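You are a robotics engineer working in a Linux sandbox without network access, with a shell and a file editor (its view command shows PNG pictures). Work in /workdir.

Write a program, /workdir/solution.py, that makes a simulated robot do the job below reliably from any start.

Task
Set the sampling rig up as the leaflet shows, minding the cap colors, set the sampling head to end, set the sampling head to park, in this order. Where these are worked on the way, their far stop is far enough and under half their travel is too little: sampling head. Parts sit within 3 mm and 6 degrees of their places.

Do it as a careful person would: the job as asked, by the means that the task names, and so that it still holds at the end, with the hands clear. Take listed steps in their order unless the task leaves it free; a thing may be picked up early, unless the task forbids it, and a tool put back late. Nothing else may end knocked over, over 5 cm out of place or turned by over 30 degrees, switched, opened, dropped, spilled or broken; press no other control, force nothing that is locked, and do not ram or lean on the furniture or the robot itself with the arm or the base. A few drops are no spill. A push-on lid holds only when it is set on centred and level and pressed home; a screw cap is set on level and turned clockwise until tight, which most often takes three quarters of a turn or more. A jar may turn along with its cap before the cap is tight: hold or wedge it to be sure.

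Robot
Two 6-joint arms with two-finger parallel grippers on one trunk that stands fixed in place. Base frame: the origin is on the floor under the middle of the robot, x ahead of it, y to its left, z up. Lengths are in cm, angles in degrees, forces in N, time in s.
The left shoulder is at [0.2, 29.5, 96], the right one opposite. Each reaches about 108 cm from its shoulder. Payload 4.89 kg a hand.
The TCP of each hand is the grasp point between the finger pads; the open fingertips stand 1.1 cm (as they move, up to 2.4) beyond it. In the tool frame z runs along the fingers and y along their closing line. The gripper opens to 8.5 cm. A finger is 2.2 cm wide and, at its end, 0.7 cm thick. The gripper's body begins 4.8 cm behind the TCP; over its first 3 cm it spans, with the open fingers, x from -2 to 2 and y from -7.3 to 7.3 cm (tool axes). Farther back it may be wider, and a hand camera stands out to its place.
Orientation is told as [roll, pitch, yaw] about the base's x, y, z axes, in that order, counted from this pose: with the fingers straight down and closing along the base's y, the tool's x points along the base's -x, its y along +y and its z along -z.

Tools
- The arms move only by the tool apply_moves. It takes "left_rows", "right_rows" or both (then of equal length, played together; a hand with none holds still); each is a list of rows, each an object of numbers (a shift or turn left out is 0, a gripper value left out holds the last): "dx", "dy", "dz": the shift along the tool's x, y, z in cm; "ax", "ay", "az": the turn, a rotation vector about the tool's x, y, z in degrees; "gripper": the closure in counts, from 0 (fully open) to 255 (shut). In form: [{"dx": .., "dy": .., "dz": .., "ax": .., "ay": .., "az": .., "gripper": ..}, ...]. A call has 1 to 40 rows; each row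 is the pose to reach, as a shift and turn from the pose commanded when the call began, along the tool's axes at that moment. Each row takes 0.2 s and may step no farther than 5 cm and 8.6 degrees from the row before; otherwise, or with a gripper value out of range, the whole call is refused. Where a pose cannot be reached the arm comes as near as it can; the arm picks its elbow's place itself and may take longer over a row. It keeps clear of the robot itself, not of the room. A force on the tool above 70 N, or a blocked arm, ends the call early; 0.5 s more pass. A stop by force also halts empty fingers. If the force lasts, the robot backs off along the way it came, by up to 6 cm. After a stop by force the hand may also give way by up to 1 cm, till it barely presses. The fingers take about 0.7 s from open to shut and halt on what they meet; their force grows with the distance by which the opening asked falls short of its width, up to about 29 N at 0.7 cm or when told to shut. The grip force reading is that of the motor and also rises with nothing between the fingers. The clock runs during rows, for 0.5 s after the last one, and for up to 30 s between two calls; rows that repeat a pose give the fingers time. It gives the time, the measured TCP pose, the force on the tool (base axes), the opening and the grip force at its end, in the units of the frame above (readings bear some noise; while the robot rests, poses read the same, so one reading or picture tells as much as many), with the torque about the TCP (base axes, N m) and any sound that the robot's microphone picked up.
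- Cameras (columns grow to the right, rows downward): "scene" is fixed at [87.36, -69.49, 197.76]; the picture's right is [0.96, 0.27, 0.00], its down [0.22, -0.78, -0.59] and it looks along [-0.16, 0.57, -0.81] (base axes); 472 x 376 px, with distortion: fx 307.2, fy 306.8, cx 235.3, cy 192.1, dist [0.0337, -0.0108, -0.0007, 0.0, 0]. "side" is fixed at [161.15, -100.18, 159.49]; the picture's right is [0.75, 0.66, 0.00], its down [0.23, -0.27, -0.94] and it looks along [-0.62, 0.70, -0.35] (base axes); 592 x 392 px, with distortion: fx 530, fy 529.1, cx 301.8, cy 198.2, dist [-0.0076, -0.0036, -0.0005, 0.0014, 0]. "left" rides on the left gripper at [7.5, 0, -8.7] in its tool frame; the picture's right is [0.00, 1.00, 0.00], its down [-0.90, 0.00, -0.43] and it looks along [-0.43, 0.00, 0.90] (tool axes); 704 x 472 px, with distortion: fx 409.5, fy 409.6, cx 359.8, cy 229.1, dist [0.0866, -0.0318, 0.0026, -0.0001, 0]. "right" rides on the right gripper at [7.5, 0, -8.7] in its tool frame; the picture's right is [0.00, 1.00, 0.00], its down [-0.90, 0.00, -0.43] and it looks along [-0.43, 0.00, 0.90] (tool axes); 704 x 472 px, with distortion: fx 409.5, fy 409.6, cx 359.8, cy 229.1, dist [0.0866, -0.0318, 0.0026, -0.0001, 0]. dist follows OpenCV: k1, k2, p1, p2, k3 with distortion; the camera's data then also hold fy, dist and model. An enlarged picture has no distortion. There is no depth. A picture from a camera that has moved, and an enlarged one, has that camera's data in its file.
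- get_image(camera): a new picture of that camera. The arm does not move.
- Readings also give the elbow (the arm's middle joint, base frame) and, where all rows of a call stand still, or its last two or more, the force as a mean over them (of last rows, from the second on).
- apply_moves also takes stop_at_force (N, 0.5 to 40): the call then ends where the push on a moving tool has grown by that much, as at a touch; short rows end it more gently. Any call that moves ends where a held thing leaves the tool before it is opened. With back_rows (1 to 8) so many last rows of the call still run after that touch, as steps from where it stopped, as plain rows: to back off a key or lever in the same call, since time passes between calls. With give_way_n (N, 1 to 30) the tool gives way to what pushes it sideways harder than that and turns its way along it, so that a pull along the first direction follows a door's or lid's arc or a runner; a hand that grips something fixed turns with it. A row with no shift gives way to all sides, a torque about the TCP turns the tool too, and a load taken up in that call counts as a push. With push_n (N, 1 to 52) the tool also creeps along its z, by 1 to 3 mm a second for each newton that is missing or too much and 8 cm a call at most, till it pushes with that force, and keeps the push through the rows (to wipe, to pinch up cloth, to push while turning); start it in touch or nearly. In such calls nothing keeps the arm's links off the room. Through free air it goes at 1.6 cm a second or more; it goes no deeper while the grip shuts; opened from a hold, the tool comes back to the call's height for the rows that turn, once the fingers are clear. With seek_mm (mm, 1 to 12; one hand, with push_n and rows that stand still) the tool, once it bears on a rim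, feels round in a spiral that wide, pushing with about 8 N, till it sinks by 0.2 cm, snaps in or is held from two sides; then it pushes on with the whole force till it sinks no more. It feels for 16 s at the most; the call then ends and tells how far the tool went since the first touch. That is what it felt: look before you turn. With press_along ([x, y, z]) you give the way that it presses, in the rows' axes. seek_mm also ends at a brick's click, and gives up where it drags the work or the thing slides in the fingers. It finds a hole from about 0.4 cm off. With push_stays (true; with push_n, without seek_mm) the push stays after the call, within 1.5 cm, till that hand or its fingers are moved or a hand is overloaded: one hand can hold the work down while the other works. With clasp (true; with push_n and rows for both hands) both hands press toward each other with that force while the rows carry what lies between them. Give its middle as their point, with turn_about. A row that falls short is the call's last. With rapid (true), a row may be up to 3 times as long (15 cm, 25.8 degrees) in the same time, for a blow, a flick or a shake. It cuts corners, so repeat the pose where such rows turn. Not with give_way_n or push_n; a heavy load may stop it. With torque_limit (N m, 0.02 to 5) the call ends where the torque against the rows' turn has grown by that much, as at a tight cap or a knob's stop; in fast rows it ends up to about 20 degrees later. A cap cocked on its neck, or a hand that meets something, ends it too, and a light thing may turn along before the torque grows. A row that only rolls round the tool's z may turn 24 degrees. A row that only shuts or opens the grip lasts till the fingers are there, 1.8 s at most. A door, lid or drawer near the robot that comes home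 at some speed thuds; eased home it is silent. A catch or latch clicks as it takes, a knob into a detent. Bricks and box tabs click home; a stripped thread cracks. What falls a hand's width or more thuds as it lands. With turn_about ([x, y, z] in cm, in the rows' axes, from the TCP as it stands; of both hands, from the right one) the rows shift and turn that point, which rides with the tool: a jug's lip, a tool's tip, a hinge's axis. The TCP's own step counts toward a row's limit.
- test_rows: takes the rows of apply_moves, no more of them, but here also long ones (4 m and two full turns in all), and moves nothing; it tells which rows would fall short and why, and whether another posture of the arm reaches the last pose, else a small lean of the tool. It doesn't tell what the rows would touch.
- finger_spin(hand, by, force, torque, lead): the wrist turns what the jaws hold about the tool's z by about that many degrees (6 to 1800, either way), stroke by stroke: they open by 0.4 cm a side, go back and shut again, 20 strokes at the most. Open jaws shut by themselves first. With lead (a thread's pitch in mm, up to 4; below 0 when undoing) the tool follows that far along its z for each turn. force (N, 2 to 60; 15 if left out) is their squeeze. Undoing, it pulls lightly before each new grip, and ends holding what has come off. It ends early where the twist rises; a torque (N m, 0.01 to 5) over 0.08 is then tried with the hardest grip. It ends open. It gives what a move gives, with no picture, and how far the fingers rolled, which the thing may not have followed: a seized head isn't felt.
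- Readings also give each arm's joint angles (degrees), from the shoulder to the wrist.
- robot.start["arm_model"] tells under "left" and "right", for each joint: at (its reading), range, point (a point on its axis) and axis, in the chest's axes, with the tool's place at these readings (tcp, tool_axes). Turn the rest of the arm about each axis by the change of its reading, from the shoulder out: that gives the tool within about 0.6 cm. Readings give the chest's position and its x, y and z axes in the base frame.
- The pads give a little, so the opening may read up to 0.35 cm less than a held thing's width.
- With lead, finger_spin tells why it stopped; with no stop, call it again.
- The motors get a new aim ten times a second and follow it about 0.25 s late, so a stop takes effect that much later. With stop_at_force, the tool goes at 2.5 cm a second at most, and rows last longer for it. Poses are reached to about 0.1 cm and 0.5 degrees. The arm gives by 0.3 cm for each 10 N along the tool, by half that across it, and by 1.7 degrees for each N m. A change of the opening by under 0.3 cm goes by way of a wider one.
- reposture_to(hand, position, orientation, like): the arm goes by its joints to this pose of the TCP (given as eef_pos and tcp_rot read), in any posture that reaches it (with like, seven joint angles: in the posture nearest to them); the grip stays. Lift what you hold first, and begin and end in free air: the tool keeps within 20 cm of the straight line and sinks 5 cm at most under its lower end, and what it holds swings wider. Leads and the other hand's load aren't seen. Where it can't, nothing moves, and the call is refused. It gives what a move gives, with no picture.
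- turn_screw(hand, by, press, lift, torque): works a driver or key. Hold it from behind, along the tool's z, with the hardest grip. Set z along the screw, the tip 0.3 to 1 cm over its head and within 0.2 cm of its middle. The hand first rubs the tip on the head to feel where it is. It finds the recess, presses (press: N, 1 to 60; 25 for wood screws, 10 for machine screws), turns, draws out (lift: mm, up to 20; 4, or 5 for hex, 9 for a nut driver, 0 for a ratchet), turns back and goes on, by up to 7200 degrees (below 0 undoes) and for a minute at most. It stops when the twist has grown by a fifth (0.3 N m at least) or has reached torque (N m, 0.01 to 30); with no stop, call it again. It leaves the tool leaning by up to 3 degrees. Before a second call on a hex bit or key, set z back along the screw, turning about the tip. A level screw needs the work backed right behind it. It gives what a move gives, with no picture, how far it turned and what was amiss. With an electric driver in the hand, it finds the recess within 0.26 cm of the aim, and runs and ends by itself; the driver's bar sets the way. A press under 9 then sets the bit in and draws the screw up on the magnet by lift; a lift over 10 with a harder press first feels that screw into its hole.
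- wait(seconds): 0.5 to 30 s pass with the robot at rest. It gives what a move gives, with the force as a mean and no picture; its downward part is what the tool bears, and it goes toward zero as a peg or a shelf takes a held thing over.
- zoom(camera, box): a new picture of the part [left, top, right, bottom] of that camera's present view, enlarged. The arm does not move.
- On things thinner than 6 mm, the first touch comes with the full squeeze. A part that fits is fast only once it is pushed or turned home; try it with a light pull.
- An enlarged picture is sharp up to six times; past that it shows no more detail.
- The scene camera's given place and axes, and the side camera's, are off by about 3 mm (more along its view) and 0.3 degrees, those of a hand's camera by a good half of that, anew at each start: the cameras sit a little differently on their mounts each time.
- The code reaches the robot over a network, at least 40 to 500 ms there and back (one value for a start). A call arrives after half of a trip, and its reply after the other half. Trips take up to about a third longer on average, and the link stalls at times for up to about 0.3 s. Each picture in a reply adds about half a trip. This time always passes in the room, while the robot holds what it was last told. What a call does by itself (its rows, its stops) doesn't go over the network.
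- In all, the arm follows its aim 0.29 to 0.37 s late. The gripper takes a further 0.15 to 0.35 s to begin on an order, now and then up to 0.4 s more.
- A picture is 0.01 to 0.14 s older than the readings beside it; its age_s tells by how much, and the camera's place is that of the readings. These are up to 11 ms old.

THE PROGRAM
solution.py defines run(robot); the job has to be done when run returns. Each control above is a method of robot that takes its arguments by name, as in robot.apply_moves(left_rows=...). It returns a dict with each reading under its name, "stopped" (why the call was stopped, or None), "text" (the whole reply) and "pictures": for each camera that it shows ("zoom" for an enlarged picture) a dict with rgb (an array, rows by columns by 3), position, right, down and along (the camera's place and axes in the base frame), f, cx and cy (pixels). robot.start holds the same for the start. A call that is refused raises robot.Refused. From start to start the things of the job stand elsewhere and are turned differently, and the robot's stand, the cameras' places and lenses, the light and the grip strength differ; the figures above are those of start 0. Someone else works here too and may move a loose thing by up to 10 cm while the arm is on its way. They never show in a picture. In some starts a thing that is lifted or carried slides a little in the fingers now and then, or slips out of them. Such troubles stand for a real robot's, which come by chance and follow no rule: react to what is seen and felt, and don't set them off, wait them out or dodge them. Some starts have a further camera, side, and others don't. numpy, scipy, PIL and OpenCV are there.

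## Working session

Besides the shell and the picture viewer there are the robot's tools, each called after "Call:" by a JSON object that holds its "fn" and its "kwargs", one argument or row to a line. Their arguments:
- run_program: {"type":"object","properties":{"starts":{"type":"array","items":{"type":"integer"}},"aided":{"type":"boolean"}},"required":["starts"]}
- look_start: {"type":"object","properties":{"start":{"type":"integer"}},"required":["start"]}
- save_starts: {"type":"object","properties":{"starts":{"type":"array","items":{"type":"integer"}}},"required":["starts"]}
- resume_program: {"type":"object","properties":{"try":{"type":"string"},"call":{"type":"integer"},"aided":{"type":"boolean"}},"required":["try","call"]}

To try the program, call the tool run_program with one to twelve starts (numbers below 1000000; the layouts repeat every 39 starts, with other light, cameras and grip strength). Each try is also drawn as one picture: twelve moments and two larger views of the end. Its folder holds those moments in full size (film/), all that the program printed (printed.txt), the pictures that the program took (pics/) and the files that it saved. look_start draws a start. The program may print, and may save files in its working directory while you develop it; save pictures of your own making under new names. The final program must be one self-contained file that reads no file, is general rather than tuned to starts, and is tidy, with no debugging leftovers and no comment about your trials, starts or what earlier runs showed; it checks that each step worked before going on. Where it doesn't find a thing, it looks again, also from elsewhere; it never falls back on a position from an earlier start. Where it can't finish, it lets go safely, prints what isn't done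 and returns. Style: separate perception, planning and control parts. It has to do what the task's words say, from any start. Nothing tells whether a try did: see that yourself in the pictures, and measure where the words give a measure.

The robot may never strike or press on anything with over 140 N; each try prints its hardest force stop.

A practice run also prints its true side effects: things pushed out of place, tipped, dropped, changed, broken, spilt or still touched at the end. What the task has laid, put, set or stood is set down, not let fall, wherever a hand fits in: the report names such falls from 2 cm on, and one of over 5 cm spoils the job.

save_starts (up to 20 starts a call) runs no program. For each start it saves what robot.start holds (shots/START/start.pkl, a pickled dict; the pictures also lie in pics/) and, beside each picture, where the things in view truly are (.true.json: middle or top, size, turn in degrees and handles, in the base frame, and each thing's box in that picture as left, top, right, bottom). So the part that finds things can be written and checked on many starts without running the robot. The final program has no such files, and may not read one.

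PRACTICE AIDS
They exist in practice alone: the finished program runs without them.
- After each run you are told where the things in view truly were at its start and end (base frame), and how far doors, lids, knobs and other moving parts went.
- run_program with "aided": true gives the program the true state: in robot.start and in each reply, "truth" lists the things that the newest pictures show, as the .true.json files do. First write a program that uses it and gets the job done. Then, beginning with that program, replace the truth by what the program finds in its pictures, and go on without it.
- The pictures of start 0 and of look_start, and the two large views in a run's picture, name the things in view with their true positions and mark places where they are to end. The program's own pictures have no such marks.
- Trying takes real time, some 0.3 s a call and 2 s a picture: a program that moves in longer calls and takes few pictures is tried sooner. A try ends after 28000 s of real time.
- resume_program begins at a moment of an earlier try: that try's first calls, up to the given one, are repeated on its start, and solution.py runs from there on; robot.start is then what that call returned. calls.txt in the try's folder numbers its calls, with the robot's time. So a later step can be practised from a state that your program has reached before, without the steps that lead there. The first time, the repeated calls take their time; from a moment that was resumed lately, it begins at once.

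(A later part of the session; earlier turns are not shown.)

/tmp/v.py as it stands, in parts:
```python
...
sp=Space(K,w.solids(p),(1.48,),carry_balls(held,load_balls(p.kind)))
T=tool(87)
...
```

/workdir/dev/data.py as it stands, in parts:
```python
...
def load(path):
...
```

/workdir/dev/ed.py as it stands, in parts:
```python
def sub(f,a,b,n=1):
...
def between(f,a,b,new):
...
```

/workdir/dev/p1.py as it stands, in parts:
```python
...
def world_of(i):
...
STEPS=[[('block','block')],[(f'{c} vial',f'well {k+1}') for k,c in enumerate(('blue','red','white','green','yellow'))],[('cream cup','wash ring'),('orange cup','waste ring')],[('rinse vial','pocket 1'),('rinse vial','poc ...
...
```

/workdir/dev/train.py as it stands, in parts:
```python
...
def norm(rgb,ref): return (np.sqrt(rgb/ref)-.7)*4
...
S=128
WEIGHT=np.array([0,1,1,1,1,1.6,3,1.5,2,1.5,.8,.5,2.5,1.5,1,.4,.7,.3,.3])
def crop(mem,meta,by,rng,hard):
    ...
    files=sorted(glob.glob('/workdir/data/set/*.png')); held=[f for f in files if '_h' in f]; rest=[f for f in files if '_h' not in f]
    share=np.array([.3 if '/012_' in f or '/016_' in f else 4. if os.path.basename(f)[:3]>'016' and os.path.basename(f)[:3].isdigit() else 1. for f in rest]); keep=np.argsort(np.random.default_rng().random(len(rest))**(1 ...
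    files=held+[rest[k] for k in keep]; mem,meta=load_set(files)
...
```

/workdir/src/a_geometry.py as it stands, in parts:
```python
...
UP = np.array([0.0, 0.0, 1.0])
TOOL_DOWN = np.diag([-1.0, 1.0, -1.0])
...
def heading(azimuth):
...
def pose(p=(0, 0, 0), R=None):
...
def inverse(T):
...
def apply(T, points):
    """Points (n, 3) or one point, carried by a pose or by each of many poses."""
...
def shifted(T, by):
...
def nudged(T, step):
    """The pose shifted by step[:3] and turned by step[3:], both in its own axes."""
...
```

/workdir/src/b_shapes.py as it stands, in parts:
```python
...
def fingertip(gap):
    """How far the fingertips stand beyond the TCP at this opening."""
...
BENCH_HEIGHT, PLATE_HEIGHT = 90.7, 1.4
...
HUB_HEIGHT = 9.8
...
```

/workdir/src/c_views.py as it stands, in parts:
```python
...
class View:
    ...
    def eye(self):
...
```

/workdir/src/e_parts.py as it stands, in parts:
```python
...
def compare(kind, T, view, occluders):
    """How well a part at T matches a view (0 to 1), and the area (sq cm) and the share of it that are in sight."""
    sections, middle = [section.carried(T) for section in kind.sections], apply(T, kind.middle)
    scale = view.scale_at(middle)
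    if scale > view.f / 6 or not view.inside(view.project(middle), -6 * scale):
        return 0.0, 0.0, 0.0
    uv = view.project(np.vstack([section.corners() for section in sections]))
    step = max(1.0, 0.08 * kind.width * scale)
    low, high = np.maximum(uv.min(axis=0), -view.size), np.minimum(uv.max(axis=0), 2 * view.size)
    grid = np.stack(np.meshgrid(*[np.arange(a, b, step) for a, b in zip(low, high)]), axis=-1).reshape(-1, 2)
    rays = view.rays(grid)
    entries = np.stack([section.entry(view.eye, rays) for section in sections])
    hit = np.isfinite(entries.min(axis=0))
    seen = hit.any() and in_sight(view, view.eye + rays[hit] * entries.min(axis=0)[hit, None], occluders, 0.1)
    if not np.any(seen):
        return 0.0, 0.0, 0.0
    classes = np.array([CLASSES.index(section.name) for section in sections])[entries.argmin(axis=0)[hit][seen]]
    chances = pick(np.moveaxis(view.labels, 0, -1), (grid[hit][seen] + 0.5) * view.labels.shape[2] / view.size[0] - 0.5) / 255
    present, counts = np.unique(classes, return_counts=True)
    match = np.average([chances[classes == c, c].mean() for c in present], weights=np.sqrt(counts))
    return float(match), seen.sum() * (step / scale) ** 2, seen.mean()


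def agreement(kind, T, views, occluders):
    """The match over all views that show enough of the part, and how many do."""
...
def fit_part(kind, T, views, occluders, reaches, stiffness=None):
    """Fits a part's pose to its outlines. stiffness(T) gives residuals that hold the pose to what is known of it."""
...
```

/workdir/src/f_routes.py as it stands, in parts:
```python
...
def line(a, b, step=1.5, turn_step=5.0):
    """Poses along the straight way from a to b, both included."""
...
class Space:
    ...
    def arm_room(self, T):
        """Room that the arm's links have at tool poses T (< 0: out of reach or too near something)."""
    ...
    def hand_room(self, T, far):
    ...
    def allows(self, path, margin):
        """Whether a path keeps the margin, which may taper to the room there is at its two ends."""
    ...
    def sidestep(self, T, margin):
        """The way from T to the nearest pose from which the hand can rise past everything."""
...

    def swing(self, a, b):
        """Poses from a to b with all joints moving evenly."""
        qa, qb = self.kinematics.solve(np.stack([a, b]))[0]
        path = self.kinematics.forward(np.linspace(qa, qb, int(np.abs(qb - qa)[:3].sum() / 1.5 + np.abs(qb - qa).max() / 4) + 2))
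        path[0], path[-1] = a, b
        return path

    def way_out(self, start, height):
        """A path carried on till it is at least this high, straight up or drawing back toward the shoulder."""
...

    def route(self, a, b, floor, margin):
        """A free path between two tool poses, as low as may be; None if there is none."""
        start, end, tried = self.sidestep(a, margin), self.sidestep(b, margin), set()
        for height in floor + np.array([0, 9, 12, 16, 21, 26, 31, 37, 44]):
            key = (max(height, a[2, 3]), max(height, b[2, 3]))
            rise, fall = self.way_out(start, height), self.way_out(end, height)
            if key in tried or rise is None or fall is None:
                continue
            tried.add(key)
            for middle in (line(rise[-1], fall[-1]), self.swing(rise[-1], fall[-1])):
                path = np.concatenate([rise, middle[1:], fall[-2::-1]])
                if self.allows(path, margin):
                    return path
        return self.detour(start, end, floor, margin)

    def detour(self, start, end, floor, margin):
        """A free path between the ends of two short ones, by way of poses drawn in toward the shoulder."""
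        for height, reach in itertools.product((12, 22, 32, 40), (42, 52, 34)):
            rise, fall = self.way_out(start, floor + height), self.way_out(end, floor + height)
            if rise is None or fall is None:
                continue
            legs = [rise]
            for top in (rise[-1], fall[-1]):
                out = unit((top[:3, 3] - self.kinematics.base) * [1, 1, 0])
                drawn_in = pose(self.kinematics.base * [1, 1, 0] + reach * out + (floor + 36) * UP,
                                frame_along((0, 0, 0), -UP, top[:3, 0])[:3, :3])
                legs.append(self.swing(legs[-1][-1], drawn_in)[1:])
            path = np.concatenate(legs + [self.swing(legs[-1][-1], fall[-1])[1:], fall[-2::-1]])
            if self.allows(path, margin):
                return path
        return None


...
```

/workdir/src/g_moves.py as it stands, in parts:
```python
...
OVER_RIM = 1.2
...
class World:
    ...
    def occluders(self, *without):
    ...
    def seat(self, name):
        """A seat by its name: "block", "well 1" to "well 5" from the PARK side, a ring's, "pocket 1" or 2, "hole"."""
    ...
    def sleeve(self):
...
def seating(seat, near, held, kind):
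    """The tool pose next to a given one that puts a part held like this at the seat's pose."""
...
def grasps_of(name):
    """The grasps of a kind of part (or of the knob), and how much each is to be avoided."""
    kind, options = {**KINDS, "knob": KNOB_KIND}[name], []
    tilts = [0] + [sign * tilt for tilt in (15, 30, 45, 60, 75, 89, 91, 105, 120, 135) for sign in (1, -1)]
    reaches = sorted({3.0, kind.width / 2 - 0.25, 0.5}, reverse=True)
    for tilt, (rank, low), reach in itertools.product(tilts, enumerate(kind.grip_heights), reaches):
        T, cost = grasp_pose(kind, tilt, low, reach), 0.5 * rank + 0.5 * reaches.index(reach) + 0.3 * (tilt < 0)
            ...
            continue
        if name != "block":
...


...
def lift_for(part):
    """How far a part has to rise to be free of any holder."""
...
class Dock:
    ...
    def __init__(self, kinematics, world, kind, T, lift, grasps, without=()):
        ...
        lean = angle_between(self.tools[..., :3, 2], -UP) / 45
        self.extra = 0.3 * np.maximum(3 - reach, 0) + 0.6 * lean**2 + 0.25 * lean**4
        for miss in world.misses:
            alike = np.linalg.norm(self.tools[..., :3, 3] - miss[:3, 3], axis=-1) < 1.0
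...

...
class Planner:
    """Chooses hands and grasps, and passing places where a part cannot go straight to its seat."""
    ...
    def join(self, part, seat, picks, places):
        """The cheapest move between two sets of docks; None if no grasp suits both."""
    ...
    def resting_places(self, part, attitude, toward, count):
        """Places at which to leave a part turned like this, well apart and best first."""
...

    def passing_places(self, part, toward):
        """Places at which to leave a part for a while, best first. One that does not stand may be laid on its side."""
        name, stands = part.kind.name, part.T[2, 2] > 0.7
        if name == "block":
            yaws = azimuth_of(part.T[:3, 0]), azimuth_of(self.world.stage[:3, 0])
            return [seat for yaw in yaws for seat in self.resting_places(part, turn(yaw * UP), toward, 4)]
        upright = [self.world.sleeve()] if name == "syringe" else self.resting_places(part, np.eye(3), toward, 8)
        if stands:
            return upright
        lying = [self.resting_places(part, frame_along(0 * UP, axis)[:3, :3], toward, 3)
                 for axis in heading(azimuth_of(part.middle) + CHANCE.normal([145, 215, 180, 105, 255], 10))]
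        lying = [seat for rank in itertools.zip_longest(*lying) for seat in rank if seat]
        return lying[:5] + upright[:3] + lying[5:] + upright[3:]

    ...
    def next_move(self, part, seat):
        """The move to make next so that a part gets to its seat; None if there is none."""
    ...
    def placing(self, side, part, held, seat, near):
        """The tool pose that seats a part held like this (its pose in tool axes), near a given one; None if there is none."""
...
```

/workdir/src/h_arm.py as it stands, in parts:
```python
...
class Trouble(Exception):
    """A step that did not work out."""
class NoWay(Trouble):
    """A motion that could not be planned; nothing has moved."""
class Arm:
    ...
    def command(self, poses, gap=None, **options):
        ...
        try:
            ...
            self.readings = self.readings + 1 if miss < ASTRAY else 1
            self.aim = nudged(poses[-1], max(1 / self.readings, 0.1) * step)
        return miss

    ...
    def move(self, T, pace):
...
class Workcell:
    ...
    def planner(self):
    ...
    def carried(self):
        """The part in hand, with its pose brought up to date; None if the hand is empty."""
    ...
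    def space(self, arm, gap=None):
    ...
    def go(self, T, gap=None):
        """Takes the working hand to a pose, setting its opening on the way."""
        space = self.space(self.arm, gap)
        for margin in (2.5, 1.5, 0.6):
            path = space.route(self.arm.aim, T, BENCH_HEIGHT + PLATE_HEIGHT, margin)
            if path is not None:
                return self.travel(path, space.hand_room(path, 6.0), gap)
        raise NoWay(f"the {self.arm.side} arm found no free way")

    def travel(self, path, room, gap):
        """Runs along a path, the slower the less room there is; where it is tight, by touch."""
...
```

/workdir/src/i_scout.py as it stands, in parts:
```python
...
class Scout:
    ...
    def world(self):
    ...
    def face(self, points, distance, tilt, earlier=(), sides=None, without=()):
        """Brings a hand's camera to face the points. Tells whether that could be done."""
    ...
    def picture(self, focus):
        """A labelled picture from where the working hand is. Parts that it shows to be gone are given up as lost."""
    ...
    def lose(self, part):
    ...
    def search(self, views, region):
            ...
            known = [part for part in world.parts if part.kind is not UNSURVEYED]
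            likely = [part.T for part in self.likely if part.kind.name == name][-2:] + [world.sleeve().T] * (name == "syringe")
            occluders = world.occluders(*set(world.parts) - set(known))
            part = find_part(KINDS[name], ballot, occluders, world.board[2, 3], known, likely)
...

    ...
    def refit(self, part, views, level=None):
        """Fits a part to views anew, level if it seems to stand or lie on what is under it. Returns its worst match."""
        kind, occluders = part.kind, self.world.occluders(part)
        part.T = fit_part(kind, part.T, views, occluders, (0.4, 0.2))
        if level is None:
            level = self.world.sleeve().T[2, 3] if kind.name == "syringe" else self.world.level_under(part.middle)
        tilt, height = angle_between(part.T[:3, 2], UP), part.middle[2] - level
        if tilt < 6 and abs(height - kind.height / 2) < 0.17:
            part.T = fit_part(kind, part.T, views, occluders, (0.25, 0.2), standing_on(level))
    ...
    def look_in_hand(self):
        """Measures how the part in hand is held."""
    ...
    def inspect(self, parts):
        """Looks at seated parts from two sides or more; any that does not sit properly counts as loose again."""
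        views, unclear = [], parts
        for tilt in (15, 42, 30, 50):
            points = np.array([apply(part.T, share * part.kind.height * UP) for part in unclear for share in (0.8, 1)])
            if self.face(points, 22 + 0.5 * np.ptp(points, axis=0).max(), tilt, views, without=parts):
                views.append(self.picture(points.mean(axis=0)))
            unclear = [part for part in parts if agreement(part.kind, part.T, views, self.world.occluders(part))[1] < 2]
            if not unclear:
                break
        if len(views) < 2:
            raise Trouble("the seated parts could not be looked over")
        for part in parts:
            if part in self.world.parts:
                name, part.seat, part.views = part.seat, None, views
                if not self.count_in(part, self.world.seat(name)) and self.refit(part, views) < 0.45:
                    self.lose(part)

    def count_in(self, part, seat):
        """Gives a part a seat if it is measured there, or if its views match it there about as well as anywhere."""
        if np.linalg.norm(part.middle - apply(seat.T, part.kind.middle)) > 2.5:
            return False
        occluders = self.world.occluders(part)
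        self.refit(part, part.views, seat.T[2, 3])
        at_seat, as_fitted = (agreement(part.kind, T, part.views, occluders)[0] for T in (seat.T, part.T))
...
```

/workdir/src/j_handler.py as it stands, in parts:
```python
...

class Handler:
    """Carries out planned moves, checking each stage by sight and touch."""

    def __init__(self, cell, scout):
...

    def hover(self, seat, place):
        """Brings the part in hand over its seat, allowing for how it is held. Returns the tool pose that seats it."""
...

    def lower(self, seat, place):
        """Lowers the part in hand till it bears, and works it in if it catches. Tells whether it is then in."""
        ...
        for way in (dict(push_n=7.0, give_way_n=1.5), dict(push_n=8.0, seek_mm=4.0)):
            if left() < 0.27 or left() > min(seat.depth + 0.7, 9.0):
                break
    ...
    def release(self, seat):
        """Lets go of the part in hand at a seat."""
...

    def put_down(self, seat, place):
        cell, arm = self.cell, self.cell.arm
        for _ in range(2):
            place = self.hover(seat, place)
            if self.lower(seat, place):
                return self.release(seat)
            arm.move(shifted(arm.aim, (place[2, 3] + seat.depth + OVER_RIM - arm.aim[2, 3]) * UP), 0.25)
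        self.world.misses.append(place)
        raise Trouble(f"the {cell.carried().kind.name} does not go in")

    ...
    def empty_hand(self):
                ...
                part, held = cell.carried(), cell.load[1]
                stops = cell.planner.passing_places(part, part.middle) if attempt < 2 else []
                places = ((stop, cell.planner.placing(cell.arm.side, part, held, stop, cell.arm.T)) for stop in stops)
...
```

```bash
cd /workdir/dev; cat > /tmp/e.py <<'E'
from ed import *
# arm: large errors are taken out at once
sub('src/h_arm.py','''            self.aim = nudged(poses[-1], max(1 / self.readings, 0.1) * step)''','''            trust = max(1 / self.readings, 0.6 if np.linalg.norm(step[:3]) > 0.2 else 0.1)
            self.aim = nudged(poses[-1], trust * step)''')
sub('src/h_arm.py','''        for margin in (2.5, 1.5, 0.6):
            path = space.route(self.arm.aim, T, BENCH_HEIGHT + PLATE_HEIGHT, margin)
            if path is not None:
                return self.travel(path, space.hand_room(path, 6.0), gap)
        raise NoWay(f"the {self.arm.side} arm found no free way")
''','''        path = space.route(self.arm.aim, T, BENCH_HEIGHT + PLATE_HEIGHT)
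        if path is None:
            raise NoWay(f"the {self.arm.side} arm found no free way")
        self.travel(path, space.hand_room(path, 6.0), gap)
''')
sub('src/f_routes.py','''    def swing(self, a, b):''','''    def escapes(self, T, margin):
        """A few longer ways out from T, to the roomiest places around it."""
        knee = shifted(T, 1.5 * UP)
        ways = [np.concatenate([line(T, knee), line(knee, shifted(T, reach * heading(azimuth) + rise * UP))[1:]])
                for reach, rise in ((8, 3), (15, 3), (15, 9)) for azimuth in range(0, 360, 30)]
        ends = np.array([way[-1] for way in ways])
        order = np.argsort(-self.hand_room(ends, 8.0) - self.arm_room(ends))
        return itertools.islice((ways[k] for k in order if self.allows(ways[k], margin)), 3)

    def swing(self, a, b):''')
between('src/f_routes.py','    def route(self, a, b, floor, margin):','            rise, fall = self.way_out(start, height)','''    def route(self, a, b, floor):
        """A free path between two tool poses, with as wide a margin as may be; None if there is none."""
        def ends():
            for margin in (2.5, 1.5, 0.6):
                start, end = self.sidestep(a, margin), self.sidestep(b, margin)
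                yield start, end, margin
            yield from ((way, end, margin) for way in self.escapes(a, margin))
            yield from ((start, way, margin) for way in self.escapes(b, margin))

        return next((path for path in (self.link(*choice, floor) for choice in ends()) if path is not None), None)

    def link(self, start, end, margin, floor):
        """A free path that begins along one short one and ends back along another, as low as may be; None if there is none."""
        tried = set()
        for height in floor + np.array([0, 9, 12, 16, 21, 26, 31, 37, 44]):
            key = (max(height, start[-1, 2, 3]), max(height, end[-1, 2, 3]))
''')
sub('src/f_routes.py','return self.detour(start, end, floor, margin)','return self.detour(start, end, margin, floor)')
sub('src/f_routes.py','''    def detour(self, start, end, floor, margin):
        """A free path between the ends of two short ones, by way of poses drawn in toward the shoulder."""''','''    def detour(self, start, end, margin, floor):
        """A link by way of poses drawn in toward the shoulder."""''')
# perception
sub('src/e_parts.py','''    sections, middle = [section.carried(T) for section in kind.sections], apply(T, kind.middle)''','''    sections, middle = [section.carried(T) for section in kind.sections if section.name != "needle"], apply(T, kind.middle)''')
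sub('src/i_scout.py','''        part.T = fit_part(kind, part.T, views, occluders, (0.4, 0.2))
        if level''','''        part.T = fit_part(kind, part.T, views, occluders, (0.4, 0.2))
        if part.T[2, 2] < 0.9 and kind.name != "block":
            along = [shifted(part.T, step * part.T[:3, 2]) for step in (0, -0.5, 0.5, -1, 1, -1.5, 1.5)]
            part.T = fit_part(kind, max(along, key=lambda T: agreement(kind, T, views, occluders)[0]), views, occluders, (0.4, 0.2))
        if level''')
between('src/i_scout.py','        views, unclear = [], parts\n','    def count_in','''        views, unclear = [], parts

        def clear_views(part):
            looks = ((view, *compare(part.kind, part.T, view, self.world.occluders(part))) for view in views)
            return [view for view, match, area, _ in looks if match > 0.5 and area > 0.4 * part.kind.width**2]

        for tilt in (15, 42, 30, 50):
            points = np.array([apply(part.T, share * part.kind.height * UP) for part in unclear for share in (0.8, 1)])
            if self.face(points, 22 + 0.5 * np.ptp(points, axis=0).max(), tilt, views, without=parts):
                views.append(self.picture(points.mean(axis=0)))
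            unclear = [part for part in parts if part in self.world.parts and len(clear_views(part)) < 2]
            if not unclear:
                break
        if len(views) < 2 and unclear:
            raise Trouble("the seated parts could not be looked over")
        for part in parts:
            if part in self.world.parts:
                name, part.seat, part.views = part.seat, None, views if part in unclear else clear_views(part)
                if not self.count_in(part, self.world.seat(name)) and self.refit(part, views) < 0.45:
                    self.lose(part)

''')
sub('src/i_scout.py','''[-2:] + [world.sleeve().T] * (name == "syringe")
''','''[-2:]
            likely += [world.sleeve().T, world.seat("hole").T] * (name == "syringe")
''')
# syringe grasps
sub('src/g_moves.py','''    reaches = sorted({3.0, kind.width / 2 - 0.25, 0.5}, reverse=True)''','''    reaches = sorted({3.0, kind.width / 2 - 0.25, 0.5}, reverse=True) if name != "syringe" else [3.0, 1.2]''')
sub('src/g_moves.py','''    def passing_places(self, part, toward):
        """Places at which to leave a part for a while, best first. One that does not stand may be laid on its side."""
        name, stands = part.kind.name, part.T[2, 2] > 0.7
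''','''    def passing_places(self, part, toward):
        """Places at which to leave a part for a while, best first. One that does not stand may be laid on its side."""
        name = part.kind.name
        stands = part.T[2, 2] > 0.7 and name != "syringe"
''')
E
python3 /tmp/e.py; cat ed.py; cat p1.py; cat /tmp/label18.txt
```

```text
def sub(f,a,b,n=1):
    f='/workdir/'+f; s=open(f).read(); assert a in s,(f,a); open(f,'w').write(s.replace(a,b,n))
def between(f,a,b,new):
    f='/workdir/'+f; s=open(f).read(); i=s.index(a); j=s.index(b,i) if b else len(s); open(f,'w').write(s[:i]+new+s[j:])
import sys,os,time; sys.path[:0]=['/workdir/src','/workdir/dev']
os.environ['OPENBLAS_NUM_THREADS']='1'
from data import *
from g_moves import *
np.set_printoptions(precision=1,suppress=True,linewidth=170)
RUNS={int(f.split('start')[1].split('.')[0])%39:f[:-6] for f in glob.glob('/workdir/data/*.parts')}
def world_of(i):
    cal=pickle.load(open(RUNS[i]+'.cal','rb')); P=pickle.load(open(RUNS[i]+'.parts','rb'))
    d=cal['stage'][:3,3]-cal['true_stage'][:3,3]
    w=World(cal['stage'],shifted(cal['true_board'],d),0.,[Part(KINDS[k],T) for k,T in P])
    s=start(i); pass
    for p in w.parts:
        lv=w.level_under(p.middle)
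        if abs(p.T[2,2])<.06 and abs(p.middle[2]-lv-p.kind.width/2)<.2: p.T=shifted(p.T,(lv+p.kind.width/2-.02-p.middle[2])*UP)
    return w,{side:Kinematics(s,side) for side in('left','right')}
STEPS=[[('block','block')],[(f'{c} vial',f'well {k+1}') for k,c in enumerate(('blue','red','white','green','yellow'))],[('cream cup','wash ring'),('orange cup','waste ring')],[('rinse vial','pocket 1'),('rinse vial','pocket 2')],[('syringe','hole')]]
def tilt(T): return round(angle_between(T[:3,2],-UP))
if __name__=='__main__':
  for i in [int(a) for a in sys.argv[1:]] or range(39):
    w,K=world_of(i); pl=Planner(K,w); t0=time.time(); out=[]
    for step in STEPS:
        todo=list(step)
        for _ in range(14):
            if not todo: break
            opts=[(p,n) for k,n in todo for p in w.parts if p.kind.name==k and not p.seat]
            p,n=min(opts,key=lambda o:round(o[0].T[2,2],1))
            m=pl.next_move(p,w.seat(n))
            if m is None: out.append(f'**FAIL {p.kind.name}**'); todo=[t for t in todo if t[1]!=n]; p.T=w.seat(n).T; p.seat=n; continue
            held=inverse(m.pick)@m.part.T; sp=Space(K[m.side],w.solids(m.part),(m.part.kind.width,),carry_balls(held,load_balls(m.part.kind)))
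            r=next((r for r in (sp.route(shifted(m.pick,lift_for(m.part)*UP),shifted(m.place,(m.seat.depth+OVER_RIM)*UP),92.,mg) for mg in (1.5,.6)) if r is not None),None)
            if r is None: pickle.dump((sp,shifted(m.pick,lift_for(m.part)*UP),shifted(m.place,(m.seat.depth+OVER_RIM)*UP)),open(f'/tmp/nr_{i}_{m.part.kind.name[:3]}.pkl','wb'))
            out.append(f"{m.part.kind.name[:3]}{'' if m.seat.name else '~'}{m.side[0].upper()}{tilt(m.pick)}/{tilt(m.place)}:{m.cost:.0f}"+('' if r is not None else '**NOROUTE**'))
            m.part.T=m.seat.T; m.part.seat=m.seat.name
            if m.seat.name: todo=[t for t in todo if t[1]!=n]
    s=pl.slide(HEAD_TRAVEL+.5)
    print(i,' '.join(out),'| slide',s and (s[0][0],tilt(s[1]),round(s[3],1)),round(time.time()-t0),'s',flush=True)
018_start100 17
018_start80 175
018_start81 92
018_start83 103
018_start84 89
018_start85 98
018_start86 108
018_start87 164Traceback (most recent call last):
  File "/tmp/e.py", line 1, in <module>
    from ed import *
ModuleNotFoundError: No module named 'ed'
```

```bash
cd /workdir/dev; python3 - <<'E'
s=open('/tmp/e.py').read()
s=s[:s.index("sub('src/g_moves.py','''    def passing_places")]
exec(s)
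sub('src/g_moves.py','''        upright = [self.world.sleeve()] if name == "syringe" else self.resting_places(part, np.eye(3), toward, 8)
        if stands:
            return upright
''','''        upright = [] if name == "syringe" else self.resting_places(part, np.eye(3), toward, 8)
        if stands and upright:
            return upright
''')
sub('src/g_moves.py','''        return lying[:5] + upright[:3] + lying[5:] + upright[3:]''','''        return [self.world.sleeve()] * (name == "syringe") + lying[:5] + upright[:3] + lying[5:] + upright[3:]''')
between('src/j_handler.py','    def hover(self, seat, place):','    def lower(self','''    def hover(self, seat, near):
        """Brings the part in hand over its seat. Returns the tool pose that seats it, near a given one; None if there is none."""
        cell = self.cell
        place = cell.planner.placing(cell.arm.side, *cell.load, seat, near)
        if place is not None:
            cell.go(shifted(place, (seat.depth + OVER_RIM) * UP))
        return place

    def line_up_by_sight(self, seat, place):
        """Yields tool poses that seat the part, each after a look at how it is held."""
        cell, attempts = self.cell, 0
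        for _ in range(6):
            (part, held), place = cell.load, self.hover(seat, place)
            if place is None or attempts == 2:
                return
            self.scout.look_in_hand()
            ends = np.outer([0, part.kind.height], UP)
            if np.linalg.norm(apply(cell.load[1], ends) - apply(held, ends), axis=1).max() < 0.3:
                attempts += 1
                yield seating(seat.T, place, cell.load[1], part.kind)

    def line_up_by_touch(self, seat, near):
        """Yields a tool pose for each way in which the syringe may have pivoted: its hub hides the needle from the camera."""
        cell = self.cell
        for guesses in NEEDLE_SEARCHES:
            part, held = cell.load
            hub = pose(apply(held, part.kind.sections[0].T[:3, 3]))
            for aside, pivot in guesses:
                cell.load = part, nudged(hub, [0, aside, 0, 0, pivot, 0]) @ inverse(hub) @ held
                place = self.hover(seat, near)
                if place is not None:
                    yield place
            cell.load = part, held
            self.scout.look_in_hand()

''')
sub('src/j_handler.py','min(seat.depth + 0.7, 9.0)','min(seat.depth + 0.7, 7.5)')
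between('src/j_handler.py','    def put_down(self, seat, place):','        self.world.misses.append(place)\n        raise','''    def put_down(self, seat, place):
        cell, arm = self.cell, self.cell.arm
        line_up = self.line_up_by_touch if seat.depth == HUB_HEIGHT else self.line_up_by_sight
        for place in line_up(seat, place):
            if self.lower(seat, place):
                return self.release(seat)
            arm.move(shifted(arm.aim, (place[2, 3] + seat.depth + OVER_RIM - arm.aim[2, 3]) * UP), 0.25)
''')
sub('src/j_handler.py','''part.middle) if attempt < 2 else []''','''part.middle)[attempt:] if attempt < 3 else []''')
sub('src/j_handler.py','''

class Handler:''','''
NEEDLE_SEARCHES = ([(0, pivot) for pivot in (0, 3, -3, 6, -6, 9, -9)],  # shift along the closing line, turn about it
                   [(aside, pivot) for pivot in (0, 4, -4) for aside in (0, 0.45, -0.45)])


class Handler:''')
sub('dev/p1.py','r=next((r for r in (sp.route(shifted(m.pick,lift_for(m.part)*UP),shifted(m.place,(m.seat.depth+OVER_RIM)*UP),92.,mg) for mg in (1.5,.6)) if r is not None),None)','r=sp.route(shifted(m.pick,lift_for(m.part)*UP),shifted(m.place,(m.seat.depth+OVER_RIM)*UP),92.)')
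E
cd ..; cat >> /tmp/v.py <<'E'
t=time.time(); goal=pose([45,10,100],TOOL_DOWN); r=sp.route(T,goal,92.1); print(None if r is None else (r[::4,:3,3],sp.hand_room(r,5.).min()),time.time()-t)
E
python3 /tmp/v.py | tail -22; cat /tmp/label18.txt
```

```text
up [0.45 1.21 1.68 1.68 1.68 1.68 1.68 1.73 1.73 1.88 2.68 3.76] [ 2.84  3.14  2.59  2.02  1.43  0.82  0.18 -0.48 -1.15 -1.85 -2.57 -3.3 ]
back [0.45 0.95 2.14 2.63 2.64 2.67 2.75 2.86 3.01 3.19 3.5  4.23] [ 2.84  2.88  2.08  1.26  0.42 -0.44 -1.31 -2.2  -3.1  -4.02 -4.96 -5.91]
in [ 1.47 -0.36 -0.8   0.45] [3.65 2.78 0.66 2.84]
2.5 [0. 0. 0.]
1.5 [0. 0. 0.]
0.6 [0. 0. 0.]
0.15 [0. 0. 0.]
gantry 0.9309062091796623 [ 1.25 22.5   1.3 ]
gantry 0.9014399968454172 [1.05 1.1  8.1 ]
gantry 2.9643029470937234 [2.4  1.6  0.35]
rack 2.1828971006218287 [2.12 4.72 0.65]
apparatus 0.4462457005217525 [34. 60.  7.]
(array([[ 66.08,  -8.44,  97.55],
       [ 64.08, -11.9 ,  99.8 ],
       [ 62.08, -15.37, 102.05],
       [ 59.46, -12.69, 103.96],
       [ 56.32,  -8.16, 104.1 ],
       [ 53.3 ,  -3.32, 104.1 ],
       [ 50.28,   1.52, 104.1 ],
       [ 47.26,   6.37, 104.1 ],
       [ 45.  ,  10.  , 103.  ]]), np.float64(0.4462457005217525)) 4.404615640640259
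018_start100 17
018_start80 175
018_start81 92
018_start83 103
018_start84 89
018_start85 98
018_start86 108
018_start87 164
018_start88 190
018_start89 103
018_start90 98
018_start91 190
```

```bash
cd /workdir; ls data/set | grep -c _h; sed -i 's/WEIGHT=np.array(\[0,1,1,1,1,1.6,3,1.5,2,1.5,.8,.5,2.5,1.5,1,.4,.7,.3,.3\])/WEIGHT=np.array([0,1,1,1,1,1.8,3,1.5,2,1.5,.8,.5,2.2,1.3,1.8,1,1.1,.2,.2])/; s/\[:2000-len(held)\]/[:2300-len(held)]/' dev/train.py; free -m; nohup python3 dev/train.py 8000 0.002 data/net5.pkl data/net4.pkl > data/train5.txt 2>&1 &
sleep 240; cat data/train5.txt; free -m; cat dev/q3.py dev/q4.py
```

```text
263
               total        used        free      shared  buff/cache   available
Mem:            3987         398        2213          13        1634        3588
Swap:              0           0           0
84179 weights
50 8 0.2013
500 87 0.2266
               total        used        free      shared  buff/cache   available
Mem:            3987         502         293          14        3475        3484
Swap:              0           0           0
from label2 import *
for run in sys.argv[1:]:
    for e,parts,unk,stage,board,travel,d in frames(run):
        if not e['load'] or e['tag']=='release': continue
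        k=KINDS[e['load'][0]]; N=e['tool']@e['load'][1]; v=label(view_of(e),mid(k.name,N))
        T=fit_held(k,N,e['tool'],v); m=compare(k,T,v,[])[0]; H=inverse(e['tool']); ends=np.outer([0,k.height],UP)
        t=min((t for t in e['truth'] if kind_of(t['name'])==k.name),key=lambda t:np.linalg.norm(t['centre']-mid(k.name,N)))
        if np.allclose(T,N) and np.linalg.norm(t['centre']+d-mid(k.name,N))<.22 and abs(t['tilt']-tiltof(N))<4: continue
        print(run[-4:],e['n'],k.name[:7],'tl',round(angle_between(e['tool'][:3,2],-UP)),'m %.2f/%.2f'%(compare(k,N,v,[])[0],m),'foot,top',(apply(H@T,ends)-apply(H@N,ends)).ravel(),'piv %.1f'%turn_of((H@T@inverse(H@N))[:3,:3])[1],'true',H[:3,:3]@(t['centre']+d-mid(k.name,N)),t['tilt'])
"""seated parts: match at the seat and as fitted, for inspect views"""
from lg import *
import i_scout
for run in sys.argv[1:]:
    L=rd(run); E=[e for e in L.values() if e['tag']=='inspect']
    for a,b in zip(E,E[1:]):
        if b['n']-a['n']>3: continue
        w=world_at(a); S=i_scout.Scout(type('C',(),dict(world=w))()); 
        c=a['tool']@CAMERA_MOUNT; seated=[p for p in w.parts if p.seat]; f=min(seated,key=lambda p:angle_between(p.middle-c[:3,3],c[:3,2]))
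        V=[label(view_of(e),f.middle) for e in (a,b)]; out=[]
        for p in seated:
            if p.seat.split()[-1]=='ring' and f.seat.split()[-1]=='ring' or p.seat.split()[0]==f.seat.split()[0] or {p.seat[:4],f.seat[:4]}=={'well','bloc'}:
                seat=w.seat(p.seat); occ=w.occluders(p); p.T=seat.T; at,n=agreement(p.kind,seat.T,V,occ); up=agreement(p.kind,shifted(seat.T,.8*UP),V,occ)[0]
                S.refit(p,V,seat.T[2,3]); fit=agreement(p.kind,p.T,V,occ)[0]
                out.append(f"{p.kind.name[:3]} {at:.2f}{fit-at:+.2f}({up-at:+.2f}) d{np.linalg.norm(p.middle-apply(seat.T,p.kind.middle)):.1f}"+('!'*(n<2))); p.T=seat.T
        print(run[-2:],a['n'],' | '.join(out))
```

```bash
cd /workdir; grep -h "STOPPED\|PRINT [TS]" runs/01[6-8]*/notes.txt | sed 's/^\[[^]]*\] //' | cut -c1-150 | sort | uniq -c | sort -rn | head -40; for k in 81 83 84 85 86 88 89 90 91; do echo "== $k"; grep "PRINT\|lose\|False\|raised" runs/018_start$k/notes.txt | cut -c1-170 | head -8; done
```

```text
      6 STOPPED stopped in row 2 (left hand): it sank and bears again, or is held from two sides; the commanded pose is now the measured one
      4 PRINT Setting down again: there is no free place for the white vial.
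      4 PRINT Setting down again: the left arm found no free way.
      3 PRINT Setting down again: the syringe does not go in.
      2 PRINT Trying again: the syringe does not go in.
      2 PRINT Trying again: the fingers shut to 0.0 cm instead of 3.2 cm.
      2 PRINT Stopped: could not fill: hole. Not done: set the sampling rig up; set the head to END; set the head to PARK.
      1 STOPPED stopped in row 8 (right hand): the held thing left the tool; the commanded pose is now the measured one
      1 STOPPED stopped in row 2 (right hand): it sank and bears again, or is held from two sides; the commanded pose is now the measured one
      1 PRINT Trying again: the right arm was held up on its way (stopped in row 8 (right hand): the held thing left the tool; the commanded pose is now the m
      1 PRINT Trying again: the right arm touched something on its way.
      1 PRINT Trying again: the left arm found no free way.
      1 PRINT Trying again: the hand met something on its way in.
      1 PRINT Trying again: the fingers shut to 3.2 cm instead of 2.8 cm.
      1 PRINT Trying again: the fingers shut to 1.6 cm instead of 3.2 cm.
      1 PRINT Trying again: the fingers shut to 1.2 cm instead of 2.2 cm.
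      1 PRINT Stopped: the part in hand could not be set down. Not done: set the sampling rig up; set the head to END; set the head to PARK.
      1 PRINT Setting down again: the syringe cannot be seated as it is held.
      1 PRINT Setting down again: the left arm was held up on its way (it fell short).
== 81
[64 181s] close_in gap 3.99 off [ 0.03 -0.07  0.07] F [-0.04  0.01  0.04]
[87 239s] close_in gap 1.47 off [0.02 0.   0.01] F [-0.1   0.11  0.12]
[106 286s] close_in gap 1.47 off [ 0.03  0.05 -0.08] F [ 0.08 -0.13  0.  ]
[125 332s] close_in gap 1.45 off [ 0.06  0.03 -0.06] F [-0.02 -0.07 -0.02]
[145 393s] close_in gap 1.41 off [-0.03 -0.02 -0.03] F [0.13 0.02 0.45]
[164 450s] close_in gap 1.43 off [0.05 0.09 0.05] F [0.03 0.11 0.04]
[187 504s] close_in gap 3.17 off [-0.11  0.07 -0.07] F [-0.02 -0.09  0.27]
[205 552s] close_in gap 3.15 off [-0.   -0.06 -0.  ] F [-0.15  0.03  0.04]
== 83
[88 250s] close_in gap 4.02 off [-0.04  0.07  0.07] F [0.12 0.37 0.39]
[110 310s] close_in gap 1.45 off [0.12 0.03 0.06] F [ 0.07 -0.12  0.03]
[129 360s] close_in gap 1.49 off [ 0.02 -0.08 -0.14] F [0.05 0.33 0.01]
[148 412s] close_in gap 1.48 off [ 0.05 -0.01 -0.03] F [ 0.   -0.18 -0.07]
[166 460s] close_in gap 1.49 off [ 0.04  0.01 -0.03] F [-0.01 -0.06  0.05]
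[184 512s] close_in gap 1.44 off [-0.   -0.01  0.09] F [ 0.02 -0.14  0.4 ]
[207 572s] close_in gap 3.09 off [-0.04  0.1   0.01] F [-0.02 -0.03 -0.04]
[227 637s] close_in gap 3.16 off [-0.07  0.03 -0.  ] F [ 0.01 -0.04  0.07]
== 84
[64 173s] close_in gap 3.99 off [-0.01 -0.01 -0.03] F [-0.2  -0.1   0.28]
[86 228s] close_in gap 1.4 off [-0.01 -0.12  0.09] F [ 0.01 -0.09  0.04]
[105 286s] close_in gap 1.48 off [ 0.02 -0.   -0.02] F [-0.09  0.02  0.11]
[124 330s] close_in gap 1.46 off [ 0.05 -0.13 -0.01] F [-0.1  -0.24  0.06]
[143 380s] close_in gap 1.44 off [0.17 0.26 0.18] F [-0.12 -0.07 -0.09]
[162 434s] close_in gap 1.44 off [0.07 0.05 0.11] F [-0.02  0.21 -0.11]
[185 490s] close_in gap 3.21 off [ 0.06 -0.06 -0.  ] F [0.   0.13 0.04]
[204 544s] close_in gap 3.17 off [0.07 0.09 0.  ] F [-0.08  0.   -0.03]
== 85
[62 173s] close_in gap 4.01 off [-0.03  0.07  0.  ] F [-0.3  -0.08  0.39]
[85 235s] close_in gap 1.47 off [ 0.02 -0.02  0.  ] F [-0.1  -0.05 -0.04]
[103 284s] close_in gap 1.45 off [ 0.   -0.02 -0.03] F [0.07 0.   0.02]
[123 345s] close_in gap 1.45 off [-0.08  0.01 -0.23] F [ 0.04 -0.09  0.05]
[144 409s] close_in gap 1.43 off [0.05 0.1  0.12] F [ 0.08 -0.05  0.05]
[162 458s] close_in gap 1.45 off [0.07 0.03 0.03] F [0.17 0.15 0.1 ]
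[180 509s] close_in gap 1.44 off [-0.1  -0.01  0.03] F [ 0.15 -0.08  0.09]
[202 568s] close_in gap 3.17 off [-0.01 -0.02  0.07] F [-0.01 -0.39  1.52]
== 86
[86 216s] close_in gap 4.0 off [ 0.02 -0.06 -0.08] F [0.1  0.06 0.09]
[108 270s] close_in gap 1.44 off [ 0.02 -0.05 -0.06] F [-0.1   0.09  0.06]
[127 320s] close_in gap 1.5 off [-0.05  0.04  0.04] F [0.07 0.03 0.2 ]
[145 365s] close_in gap 1.44 off [0.01 0.07 0.03] F [ 0.12 -0.13  0.13]
[166 424s] close_in gap 1.42 off [ 0.06 -0.1   0.21] F [0.07 0.14 0.17]
[186 479s] close_in gap 1.48 off [ 0.   -0.08 -0.24] F [-0.1  -0.15  0.16]
[205 521s] close_in gap 1.45 off [ 0.09 -0.03  0.04] F [ 0.03 -0.05  0.21]
[229 585s] close_in gap 3.15 off [ 0.03 -0.01  0.01] F [ 0.2  -0.17  0.  ]
== 88
[76 211s] close_in gap 4.11 off [-0.    0.01  0.01] F [-0.57 -0.21  0.47]
[99 271s] close_in gap 1.49 off [ 0.18  0.01 -0.03] F [ 0.07  0.1  -0.05]
[120 329s] close_in gap 1.48 off [-0.07 -0.13 -0.08] F [-0.1   0.   -0.34]
[139 373s] close_in gap 1.5 off [-0.03  0.06 -0.07] F [-0.01  0.03  0.3 ]
[159 430s] close_in gap 1.44 off [-0.08 -0.04 -0.01] F [ 0.09 -0.17  0.25]
[177 474s] close_in gap 1.43 off [-0.05 -0.07  0.16] F [-0.04 -0.07 -0.23]
[200 526s] close_in gap 3.2 off [ 0.15  0.03 -0.05] F [-0.05  0.03  0.16]
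[220 586s] close_in gap 3.17 off [-0.12  0.09 -0.2 ] F [-0.02  0.01 -0.05]
== 89
[88 237s] close_in gap 4.01 off [0.   0.04 0.02] F [0.19 0.01 0.22]
[110 297s] close_in gap 1.45 off [-0.03  0.12 -0.06] F [-0.11  0.19  0.02]
[129 346s] close_in gap 1.43 off [-0.03  0.02  0.01] F [ 0.25 -0.02  0.34]
[147 393s] close_in gap 1.49 off [ 0.07  0.08 -0.05] F [0.03 0.08 0.11]
[165 441s] close_in gap 1.44 off [-0.02  0.01 -0.01] F [-0.22 -0.18  0.27]
[183 489s] close_in gap 1.43 off [ 0.05 -0.02  0.02] F [-0.25 -0.12  0.14]
[205 544s] close_in gap 3.19 off [ 0.03 -0.05  0.06] F [ 0.12 -0.15 -0.04]
[224 595s] close_in gap 3.17 off [-0.06 -0.03 -0.02] F [ 0.11 -0.06  0.01]
== 90
[63 163s] close_in gap 3.99 off [ 0.06 -0.04  0.03] F [0.05 0.04 0.15]
[66 175s] hover raised the right arm was held up on its way (stopped in row 8 (right hand): the held thing left the tool; the commanded pose is now the measured one)
[66 175s] put_down raised the right arm was held up on its way (stopped in row 8 (right hand): the held thing left the tool; the commanded pose is now the measured one)
[66 175s] PRINT Trying again: the right arm was held up on its way (stopped in row 8 (right hand): the held thing left the tool; the commanded pose is now the measured on
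[67 176s] lose block [65.55  5.85 93.16] err [ 0.45  1.75 -1.14] tilt 0.3/0
[84 219s] close_in gap 3.98 off [-0.02  0.2  -0.12] F [0.07 0.09 0.08]
[108 286s] close_in gap 1.45 off [0.1  0.12 0.2 ] F [-0.04  0.1   0.57]
[127 334s] close_in gap 1.46 off [-0.01 -0.08  0.14] F [0.17 0.13 0.19]
== 91
[87 269s] close_in gap 3.98 off [ 0.03  0.03 -0.09] F [-0.23  0.1   0.36]
[109 338s] close_in gap 1.46 off [ 0.13 -0.05 -0.09] F [ 0.18 -0.07  0.09]
[130 407s] close_in gap 1.45 off [ 0.22 -0.23  0.04] F [ 0.05 -0.1   0.1 ]
[149 470s] close_in gap 1.52 off [-0.    0.28 -0.02] F [0.1  0.08 0.12]
[169 531s] close_in gap 1.38 off [0.1  0.   0.05] F [-0.04 -0.1   0.38]
[189 592s] close_in gap 1.43 off [ 0.01 -0.05 -0.02] F [ 0.04  0.33 -0.03]
[212 656s] close_in gap 3.21 off [-0.03  0.01 -0.1 ] F [0.2  0.06 0.01]
[231 716s] close_in gap 3.17 off [-0.04  0.01  0.03] F [-0.02 -0.24 -0.07]
```

```bash
cd /workdir; sleep 570; cat data/train5.txt
```

```text
84179 weights
50 8 0.2013
500 87 0.2266
1000 170 0.2224
1500 257 0.2324
2000 340 0.2298
2500 423 0.228
3000 507 0.2256
3500 595 0.223
4000 688 0.2073
```

```bash
cd /workdir; sleep 540; tail -3 data/train5.txt
```

```text
6000 1068 0.1932
6500 1159 0.1875
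7000 1235 0.1811
```

```bash
cd /workdir; while pgrep -f dev/train.py >/dev/null; do sleep 5; done; tail -1 data/train5.txt; python3 dev/pack.py data/net5.pkl; cat > dev/p6.py <<'E'
from p1 import *
for i in range(39):
    w,K=world_of(i); pl=Planner(K,w)
    for step in STEPS[:-1]:
        for k,n in step:
            p=next(p for p in w.parts if p.kind.name==k and not p.seat); p.T=w.seat(n).T; p.seat=n
    p=next(p for p in w.parts if p.kind.name=='syringe'); m=pl.next_move(p,w.seat('hole'))
    if m is None: print(i,'NONE'); continue
    held=inverse(m.pick)@p.T; hub=pose(apply(held,p.kind.sections[0].T[:3,3])); end=apply(inverse(held),[0,0,fingertip(2.2)])
    ok=[pl.placing(m.side,p,nudged(hub,[0,0,0,0,pv,0])@inverse(hub)@held,m.seat,m.place) is not None for pv in (0,3,-3,6,-6,9,-9)]
    print(i,m.side,tilt(m.pick),'%.1f'%m.cost,end,''.join('+-'[not o] for o in ok),flush=True)
E
(python3 dev/p6.py > /tmp/p6.txt 2>&1 &); python3 dev/q4.py 018_start88 018_start91 | grep syr | head; cat /tmp/p6.txt
```

```text
8000 1392 0.1781
72250 chars
0 right 45 4.1 [ 0.3  0.8 10.9] +++++++
1 left 30 3.8 [ 0.3 -0.5 10.7] +++++++
2 right 15 2.2 [-0.3 -0.1 10.4] +++++-+
3 right 45 4.1 [ 0.5 -0.7 10.9] +++++++
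4 left 15 2.2 [ 0.2  0.2 10.4] +++++++
5 left 45 4.2 [ 0.4 -0.7 10.9] +++++++
6 left 45 5.0 [ 0.5 -0.7 10.9] +++++++
7 right 45 4.3 [ 0.5 -0.6 10.9] +++++-+
8 right 30 3.0 [ 0.2 -0.6 10.7] +++++++
9 left 45 4.3 [ 0.4 -0.7 10.9] +++++++
10 right 45 4.2 [ 0.8  0.3 10.9] +++++++
11 right 45 4.3 [ 0.3  0.8 10.9] +++++-+
12 left 45 4.2 [ 0.4 -0.7 10.9] +++++++
13 left 30 3.0 [ 0.3 -0.5 10.7] +++++++
14 right 15 2.2 [ 0.1 -0.3 10.4] +++++++
15 right 30 3.3 [-0.  -0.6 10.7] +++-+-+
16 left 30 3.8 [ 0.3 -0.5 10.7] +++++++
17 left 30 3.0 [ 0.  -0.6 10.7] +++++++
18 left 30 3.0 [ 0.  -0.6 10.7] +++++++
19 left 15 2.2 [ 0.1 -0.3 10.4] +++++++
20 right 45 4.2 [ 0.3  0.8 10.9] +++++++
21 right 30 3.0 [ 0.4 -0.5 10.7] +++++++
22 left 30 3.0 [ 0.  -0.6 10.7] +++++++
23 left 30 3.8 [ 0.4 -0.5 10.7] +++++++
24 right 30 3.3 [-0.  -0.6 10.7] +++-+-+
25 right 30 3.0 [ 0.4 -0.5 10.7] +++++++
26 left 45 4.2 [ 0.4 -0.7 10.9] +++++++
27 right 45 4.1 [ 0.8  0.3 10.9] +++++++
28 right 30 3.2 [ 0.1 -0.6 10.7] +++-+-+
29 right 30 3.3 [ 0.4  0.5 10.7] +++-+-+
30 right 15 2.7 [-0.3  0.1 10.4] +-+-+-+
31 right 60 6.8 [ 0.9 -0.5 11.1] +-+-+-+
32 left 30 3.1 [ 0.2 -0.6 10.7] +++++++
33 left 30 3.8 [ 0.4 -0.5 10.7] +++++++
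34 right 30 3.4 [ 0.3 -0.5 10.7] +++-+-+
35 left 45 4.2 [ 0.4 -0.7 10.9] +++++++
36 right 45 4.2 [ 0.8  0.3 10.9] +++++++
37 right 45 4.2 [ 0.8  0.3 10.9] +++++++
38 right 30 3.3 [ 0.1 -0.6 10.7] +++-+-+
```

```bash
cd /workdir/dev; python3 - <<'E'
from ed import *
sub('src/g_moves.py','''        self.extra = 0.3 * np.maximum(3 - reach, 0) + 0.6 * lean**2 + 0.25 * lean**4
''','''        stretch = np.maximum(4 - reach, 0) if kind.name == "syringe" else 0.3 * np.maximum(3 - reach, 0)
        self.extra = stretch + 0.6 * lean**2 + 0.25 * lean**4
''')
E
cd ..; (python3 dev/p6.py > /tmp/p6.txt 2>&1 &); sed -i 's/if b\[.n.\]-a\[.n.\]>3: continue/if b["n"]-a["n"]>3 or len(sys.argv)<2: continue/' dev/q4.py; python3 dev/q4.py 018_start88 018_start91 | tail -22 | cut -c1-200; cat /tmp/p6.txt | awk '{print $1,$2,$3,$4,$NF}' | paste - - - 
```

```text
91 97 blo 0.89+0.00(-0.15) d0.0
91 201 blo 0.80+0.00(-0.10) d0.1 | red 0.84+0.00(-0.15) d0.1 | yel 0.89-0.00(-0.19) d0.1 | gre 0.80+0.03(-0.14) d0.1 | blu 0.81+0.01(-0.15) d0.1 | whi 0.82+0.01(-0.16) d0.1
91 243 ora 0.87-0.00(-0.21) d0.0 | cre 0.90-0.00(-0.17) d0.0
91 297 rin 0.89-0.01(-0.14) d0.1 | rin 0.83+0.01(-0.09) d0.1
91 323 rin 0.92-0.01(-0.17) d0.1 | rin 0.89-0.01(-0.14) d0.1
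91 353 blo 0.81+0.01(-0.13) d0.2 | red 0.88-0.00(-0.26) d0.1 | yel 0.85+0.00(-0.22) d0.1 | gre 0.88+0.00(-0.26) d0.1 | blu 0.82+0.00(-0.28) d0.0 | whi 0.86-0.00(-0.23) d0.0
91 355 blo 0.79+0.00(-0.11) d0.0 | red 0.85+0.01(-0.20) d0.3 | yel 0.81+0.02(-0.27) d0.1 | gre 0.81+0.01(-0.24) d0.1 | blu 0.84+0.06(-0.16) d0.3 | whi 0.84-0.16(-0.17) d0.5
91 357 blo 0.77+0.00(-0.09) d0.1 | red 0.80-0.00(-0.17) d0.3 | yel 0.80-0.01(-0.16) d0.4 | gre 0.79+0.02(-0.18) d0.1 | blu 0.73+0.04(-0.13) d0.1 | whi 0.75-0.04(-0.12) d0.3
91 359 blo 0.78-0.01(-0.07) d0.1 | red 0.78-0.00(-0.24) d0.4! | yel 0.82+0.07(-0.11) d0.5! | gre 0.83+0.03(-0.18) d0.1! | blu 0.72+0.05(-0.16) d0.2 | whi 0.70+0.15(-0.14) d2.2!
91 361 ora 0.88+0.01(-0.13) d0.1 | cre 0.91-0.00(-0.18) d0.0
91 363 ora 0.90+0.02(-0.23) d0.1! | cre 0.91-0.00(-0.23) d0.1!
91 365 rin 0.88+0.00(-0.14) d0.0 | rin 0.85-0.03(-0.10) d0.4
91 367 rin 0.86+0.00(-0.14) d0.0 | rin 0.82+0.00(-0.10) d0.0
91 369 rin 0.88-0.00(-0.12) d0.1 | rin 0.82+0.00(-0.13) d0.0
91 371 rin 0.93-0.02(-0.16) d0.5! | rin 0.88+0.01(-0.20) d0.5!
91 373 blo 0.78-0.01(-0.15) d0.1 | red 0.90-0.00(-0.28) d0.1 | yel 0.88+0.00(-0.27) d0.1 | gre 0.88+0.01(-0.29) d0.1 | blu 0.83+0.01(-0.25) d0.0 | whi 0.90-0.01(-0.24) d0.1
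91 375 blo 0.76+0.00(-0.11) d0.0 | red 0.87+0.01(-0.19) d0.1 | yel 0.85+0.01(-0.17) d0.1 | gre 0.85+0.01(-0.18) d0.0 | blu 0.76+0.04(-0.17) d0.8 | whi 0.87-0.01(-0.20) d0.0
91 377 blo 0.76-0.00(-0.09) d0.0 | red 0.85+0.02(-0.18) d0.1 | yel 0.82+0.03(-0.19) d0.1 | gre 0.83+0.03(-0.19) d0.1 | blu 0.81+0.03(-0.14) d0.1 | whi 0.87-0.01(-0.17) d0.1
91 379 blo 0.76+0.00(-0.12) d0.1 | red 0.86+0.00(-0.27) d0.1 | yel 0.82+0.01(-0.23) d0.3 | gre 0.86+0.02(-0.30) d0.1 | blu 0.86-0.01(-0.21) d0.0 | whi 0.88-0.00(-0.24) d0.2
91 381 ora 0.87+0.01(-0.18) d0.1 | cre 0.88+0.01(-0.16) d0.0
91 383 ora 0.90+0.00(-0.18) d0.1! | cre 0.88+0.00(-0.20) d0.0!
91 385 rin 0.87+0.01(-0.14) d0.0 | rin 0.81+0.00(-0.13) d0.1
0 right 45 4.4 +++++++	1 left 45 4.1 +++++++	2 right 15 2.5 ++++++-
3 right 45 4.4 +++++++	4 left 15 2.2 +++++++	5 left 45 5.0 +++++++
6 right 60 6.4 +++++++	7 right 45 4.9 ++++++-	8 right 30 3.2 +++++++
9 left 45 5.6 +++++++	10 right 45 4.4 +++++++	11 right 45 5.6 ++++++-
12 left 45 5.0 +++++++	13 left 30 3.5 +++++++	14 right 15 2.2 +++++++
15 right 45 4.1 +++++++	16 left 45 4.1 +++++++	17 left 30 3.0 +++++++
18 left 30 3.0 +++++++	19 left 15 2.4 +++++++	20 right 45 4.4 +++++++
21 right 30 3.3 +++++++	22 left 30 3.0 +++++++	23 left 45 4.1 +++++++
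24 right 45 4.1 +++++++	25 right 30 3.2 +++++++	26 left 45 5.0 +++++++
27 right 45 4.4 +++++++	28 right 45 4.1 +++++++	29 right 45 4.1 +++++++
30 right 30 3.0 +++++++	31 right 60 9.4 ++++-+-	32 left 30 3.8 +++++++
33 left 45 4.1 +++++++	34 right 45 4.4 +++++++	35 left 45 5.0 +++++++
36 right 45 4.4 +++++++	37 right 45 4.4 +++++++	38 right 45 4.1 +++++++
```

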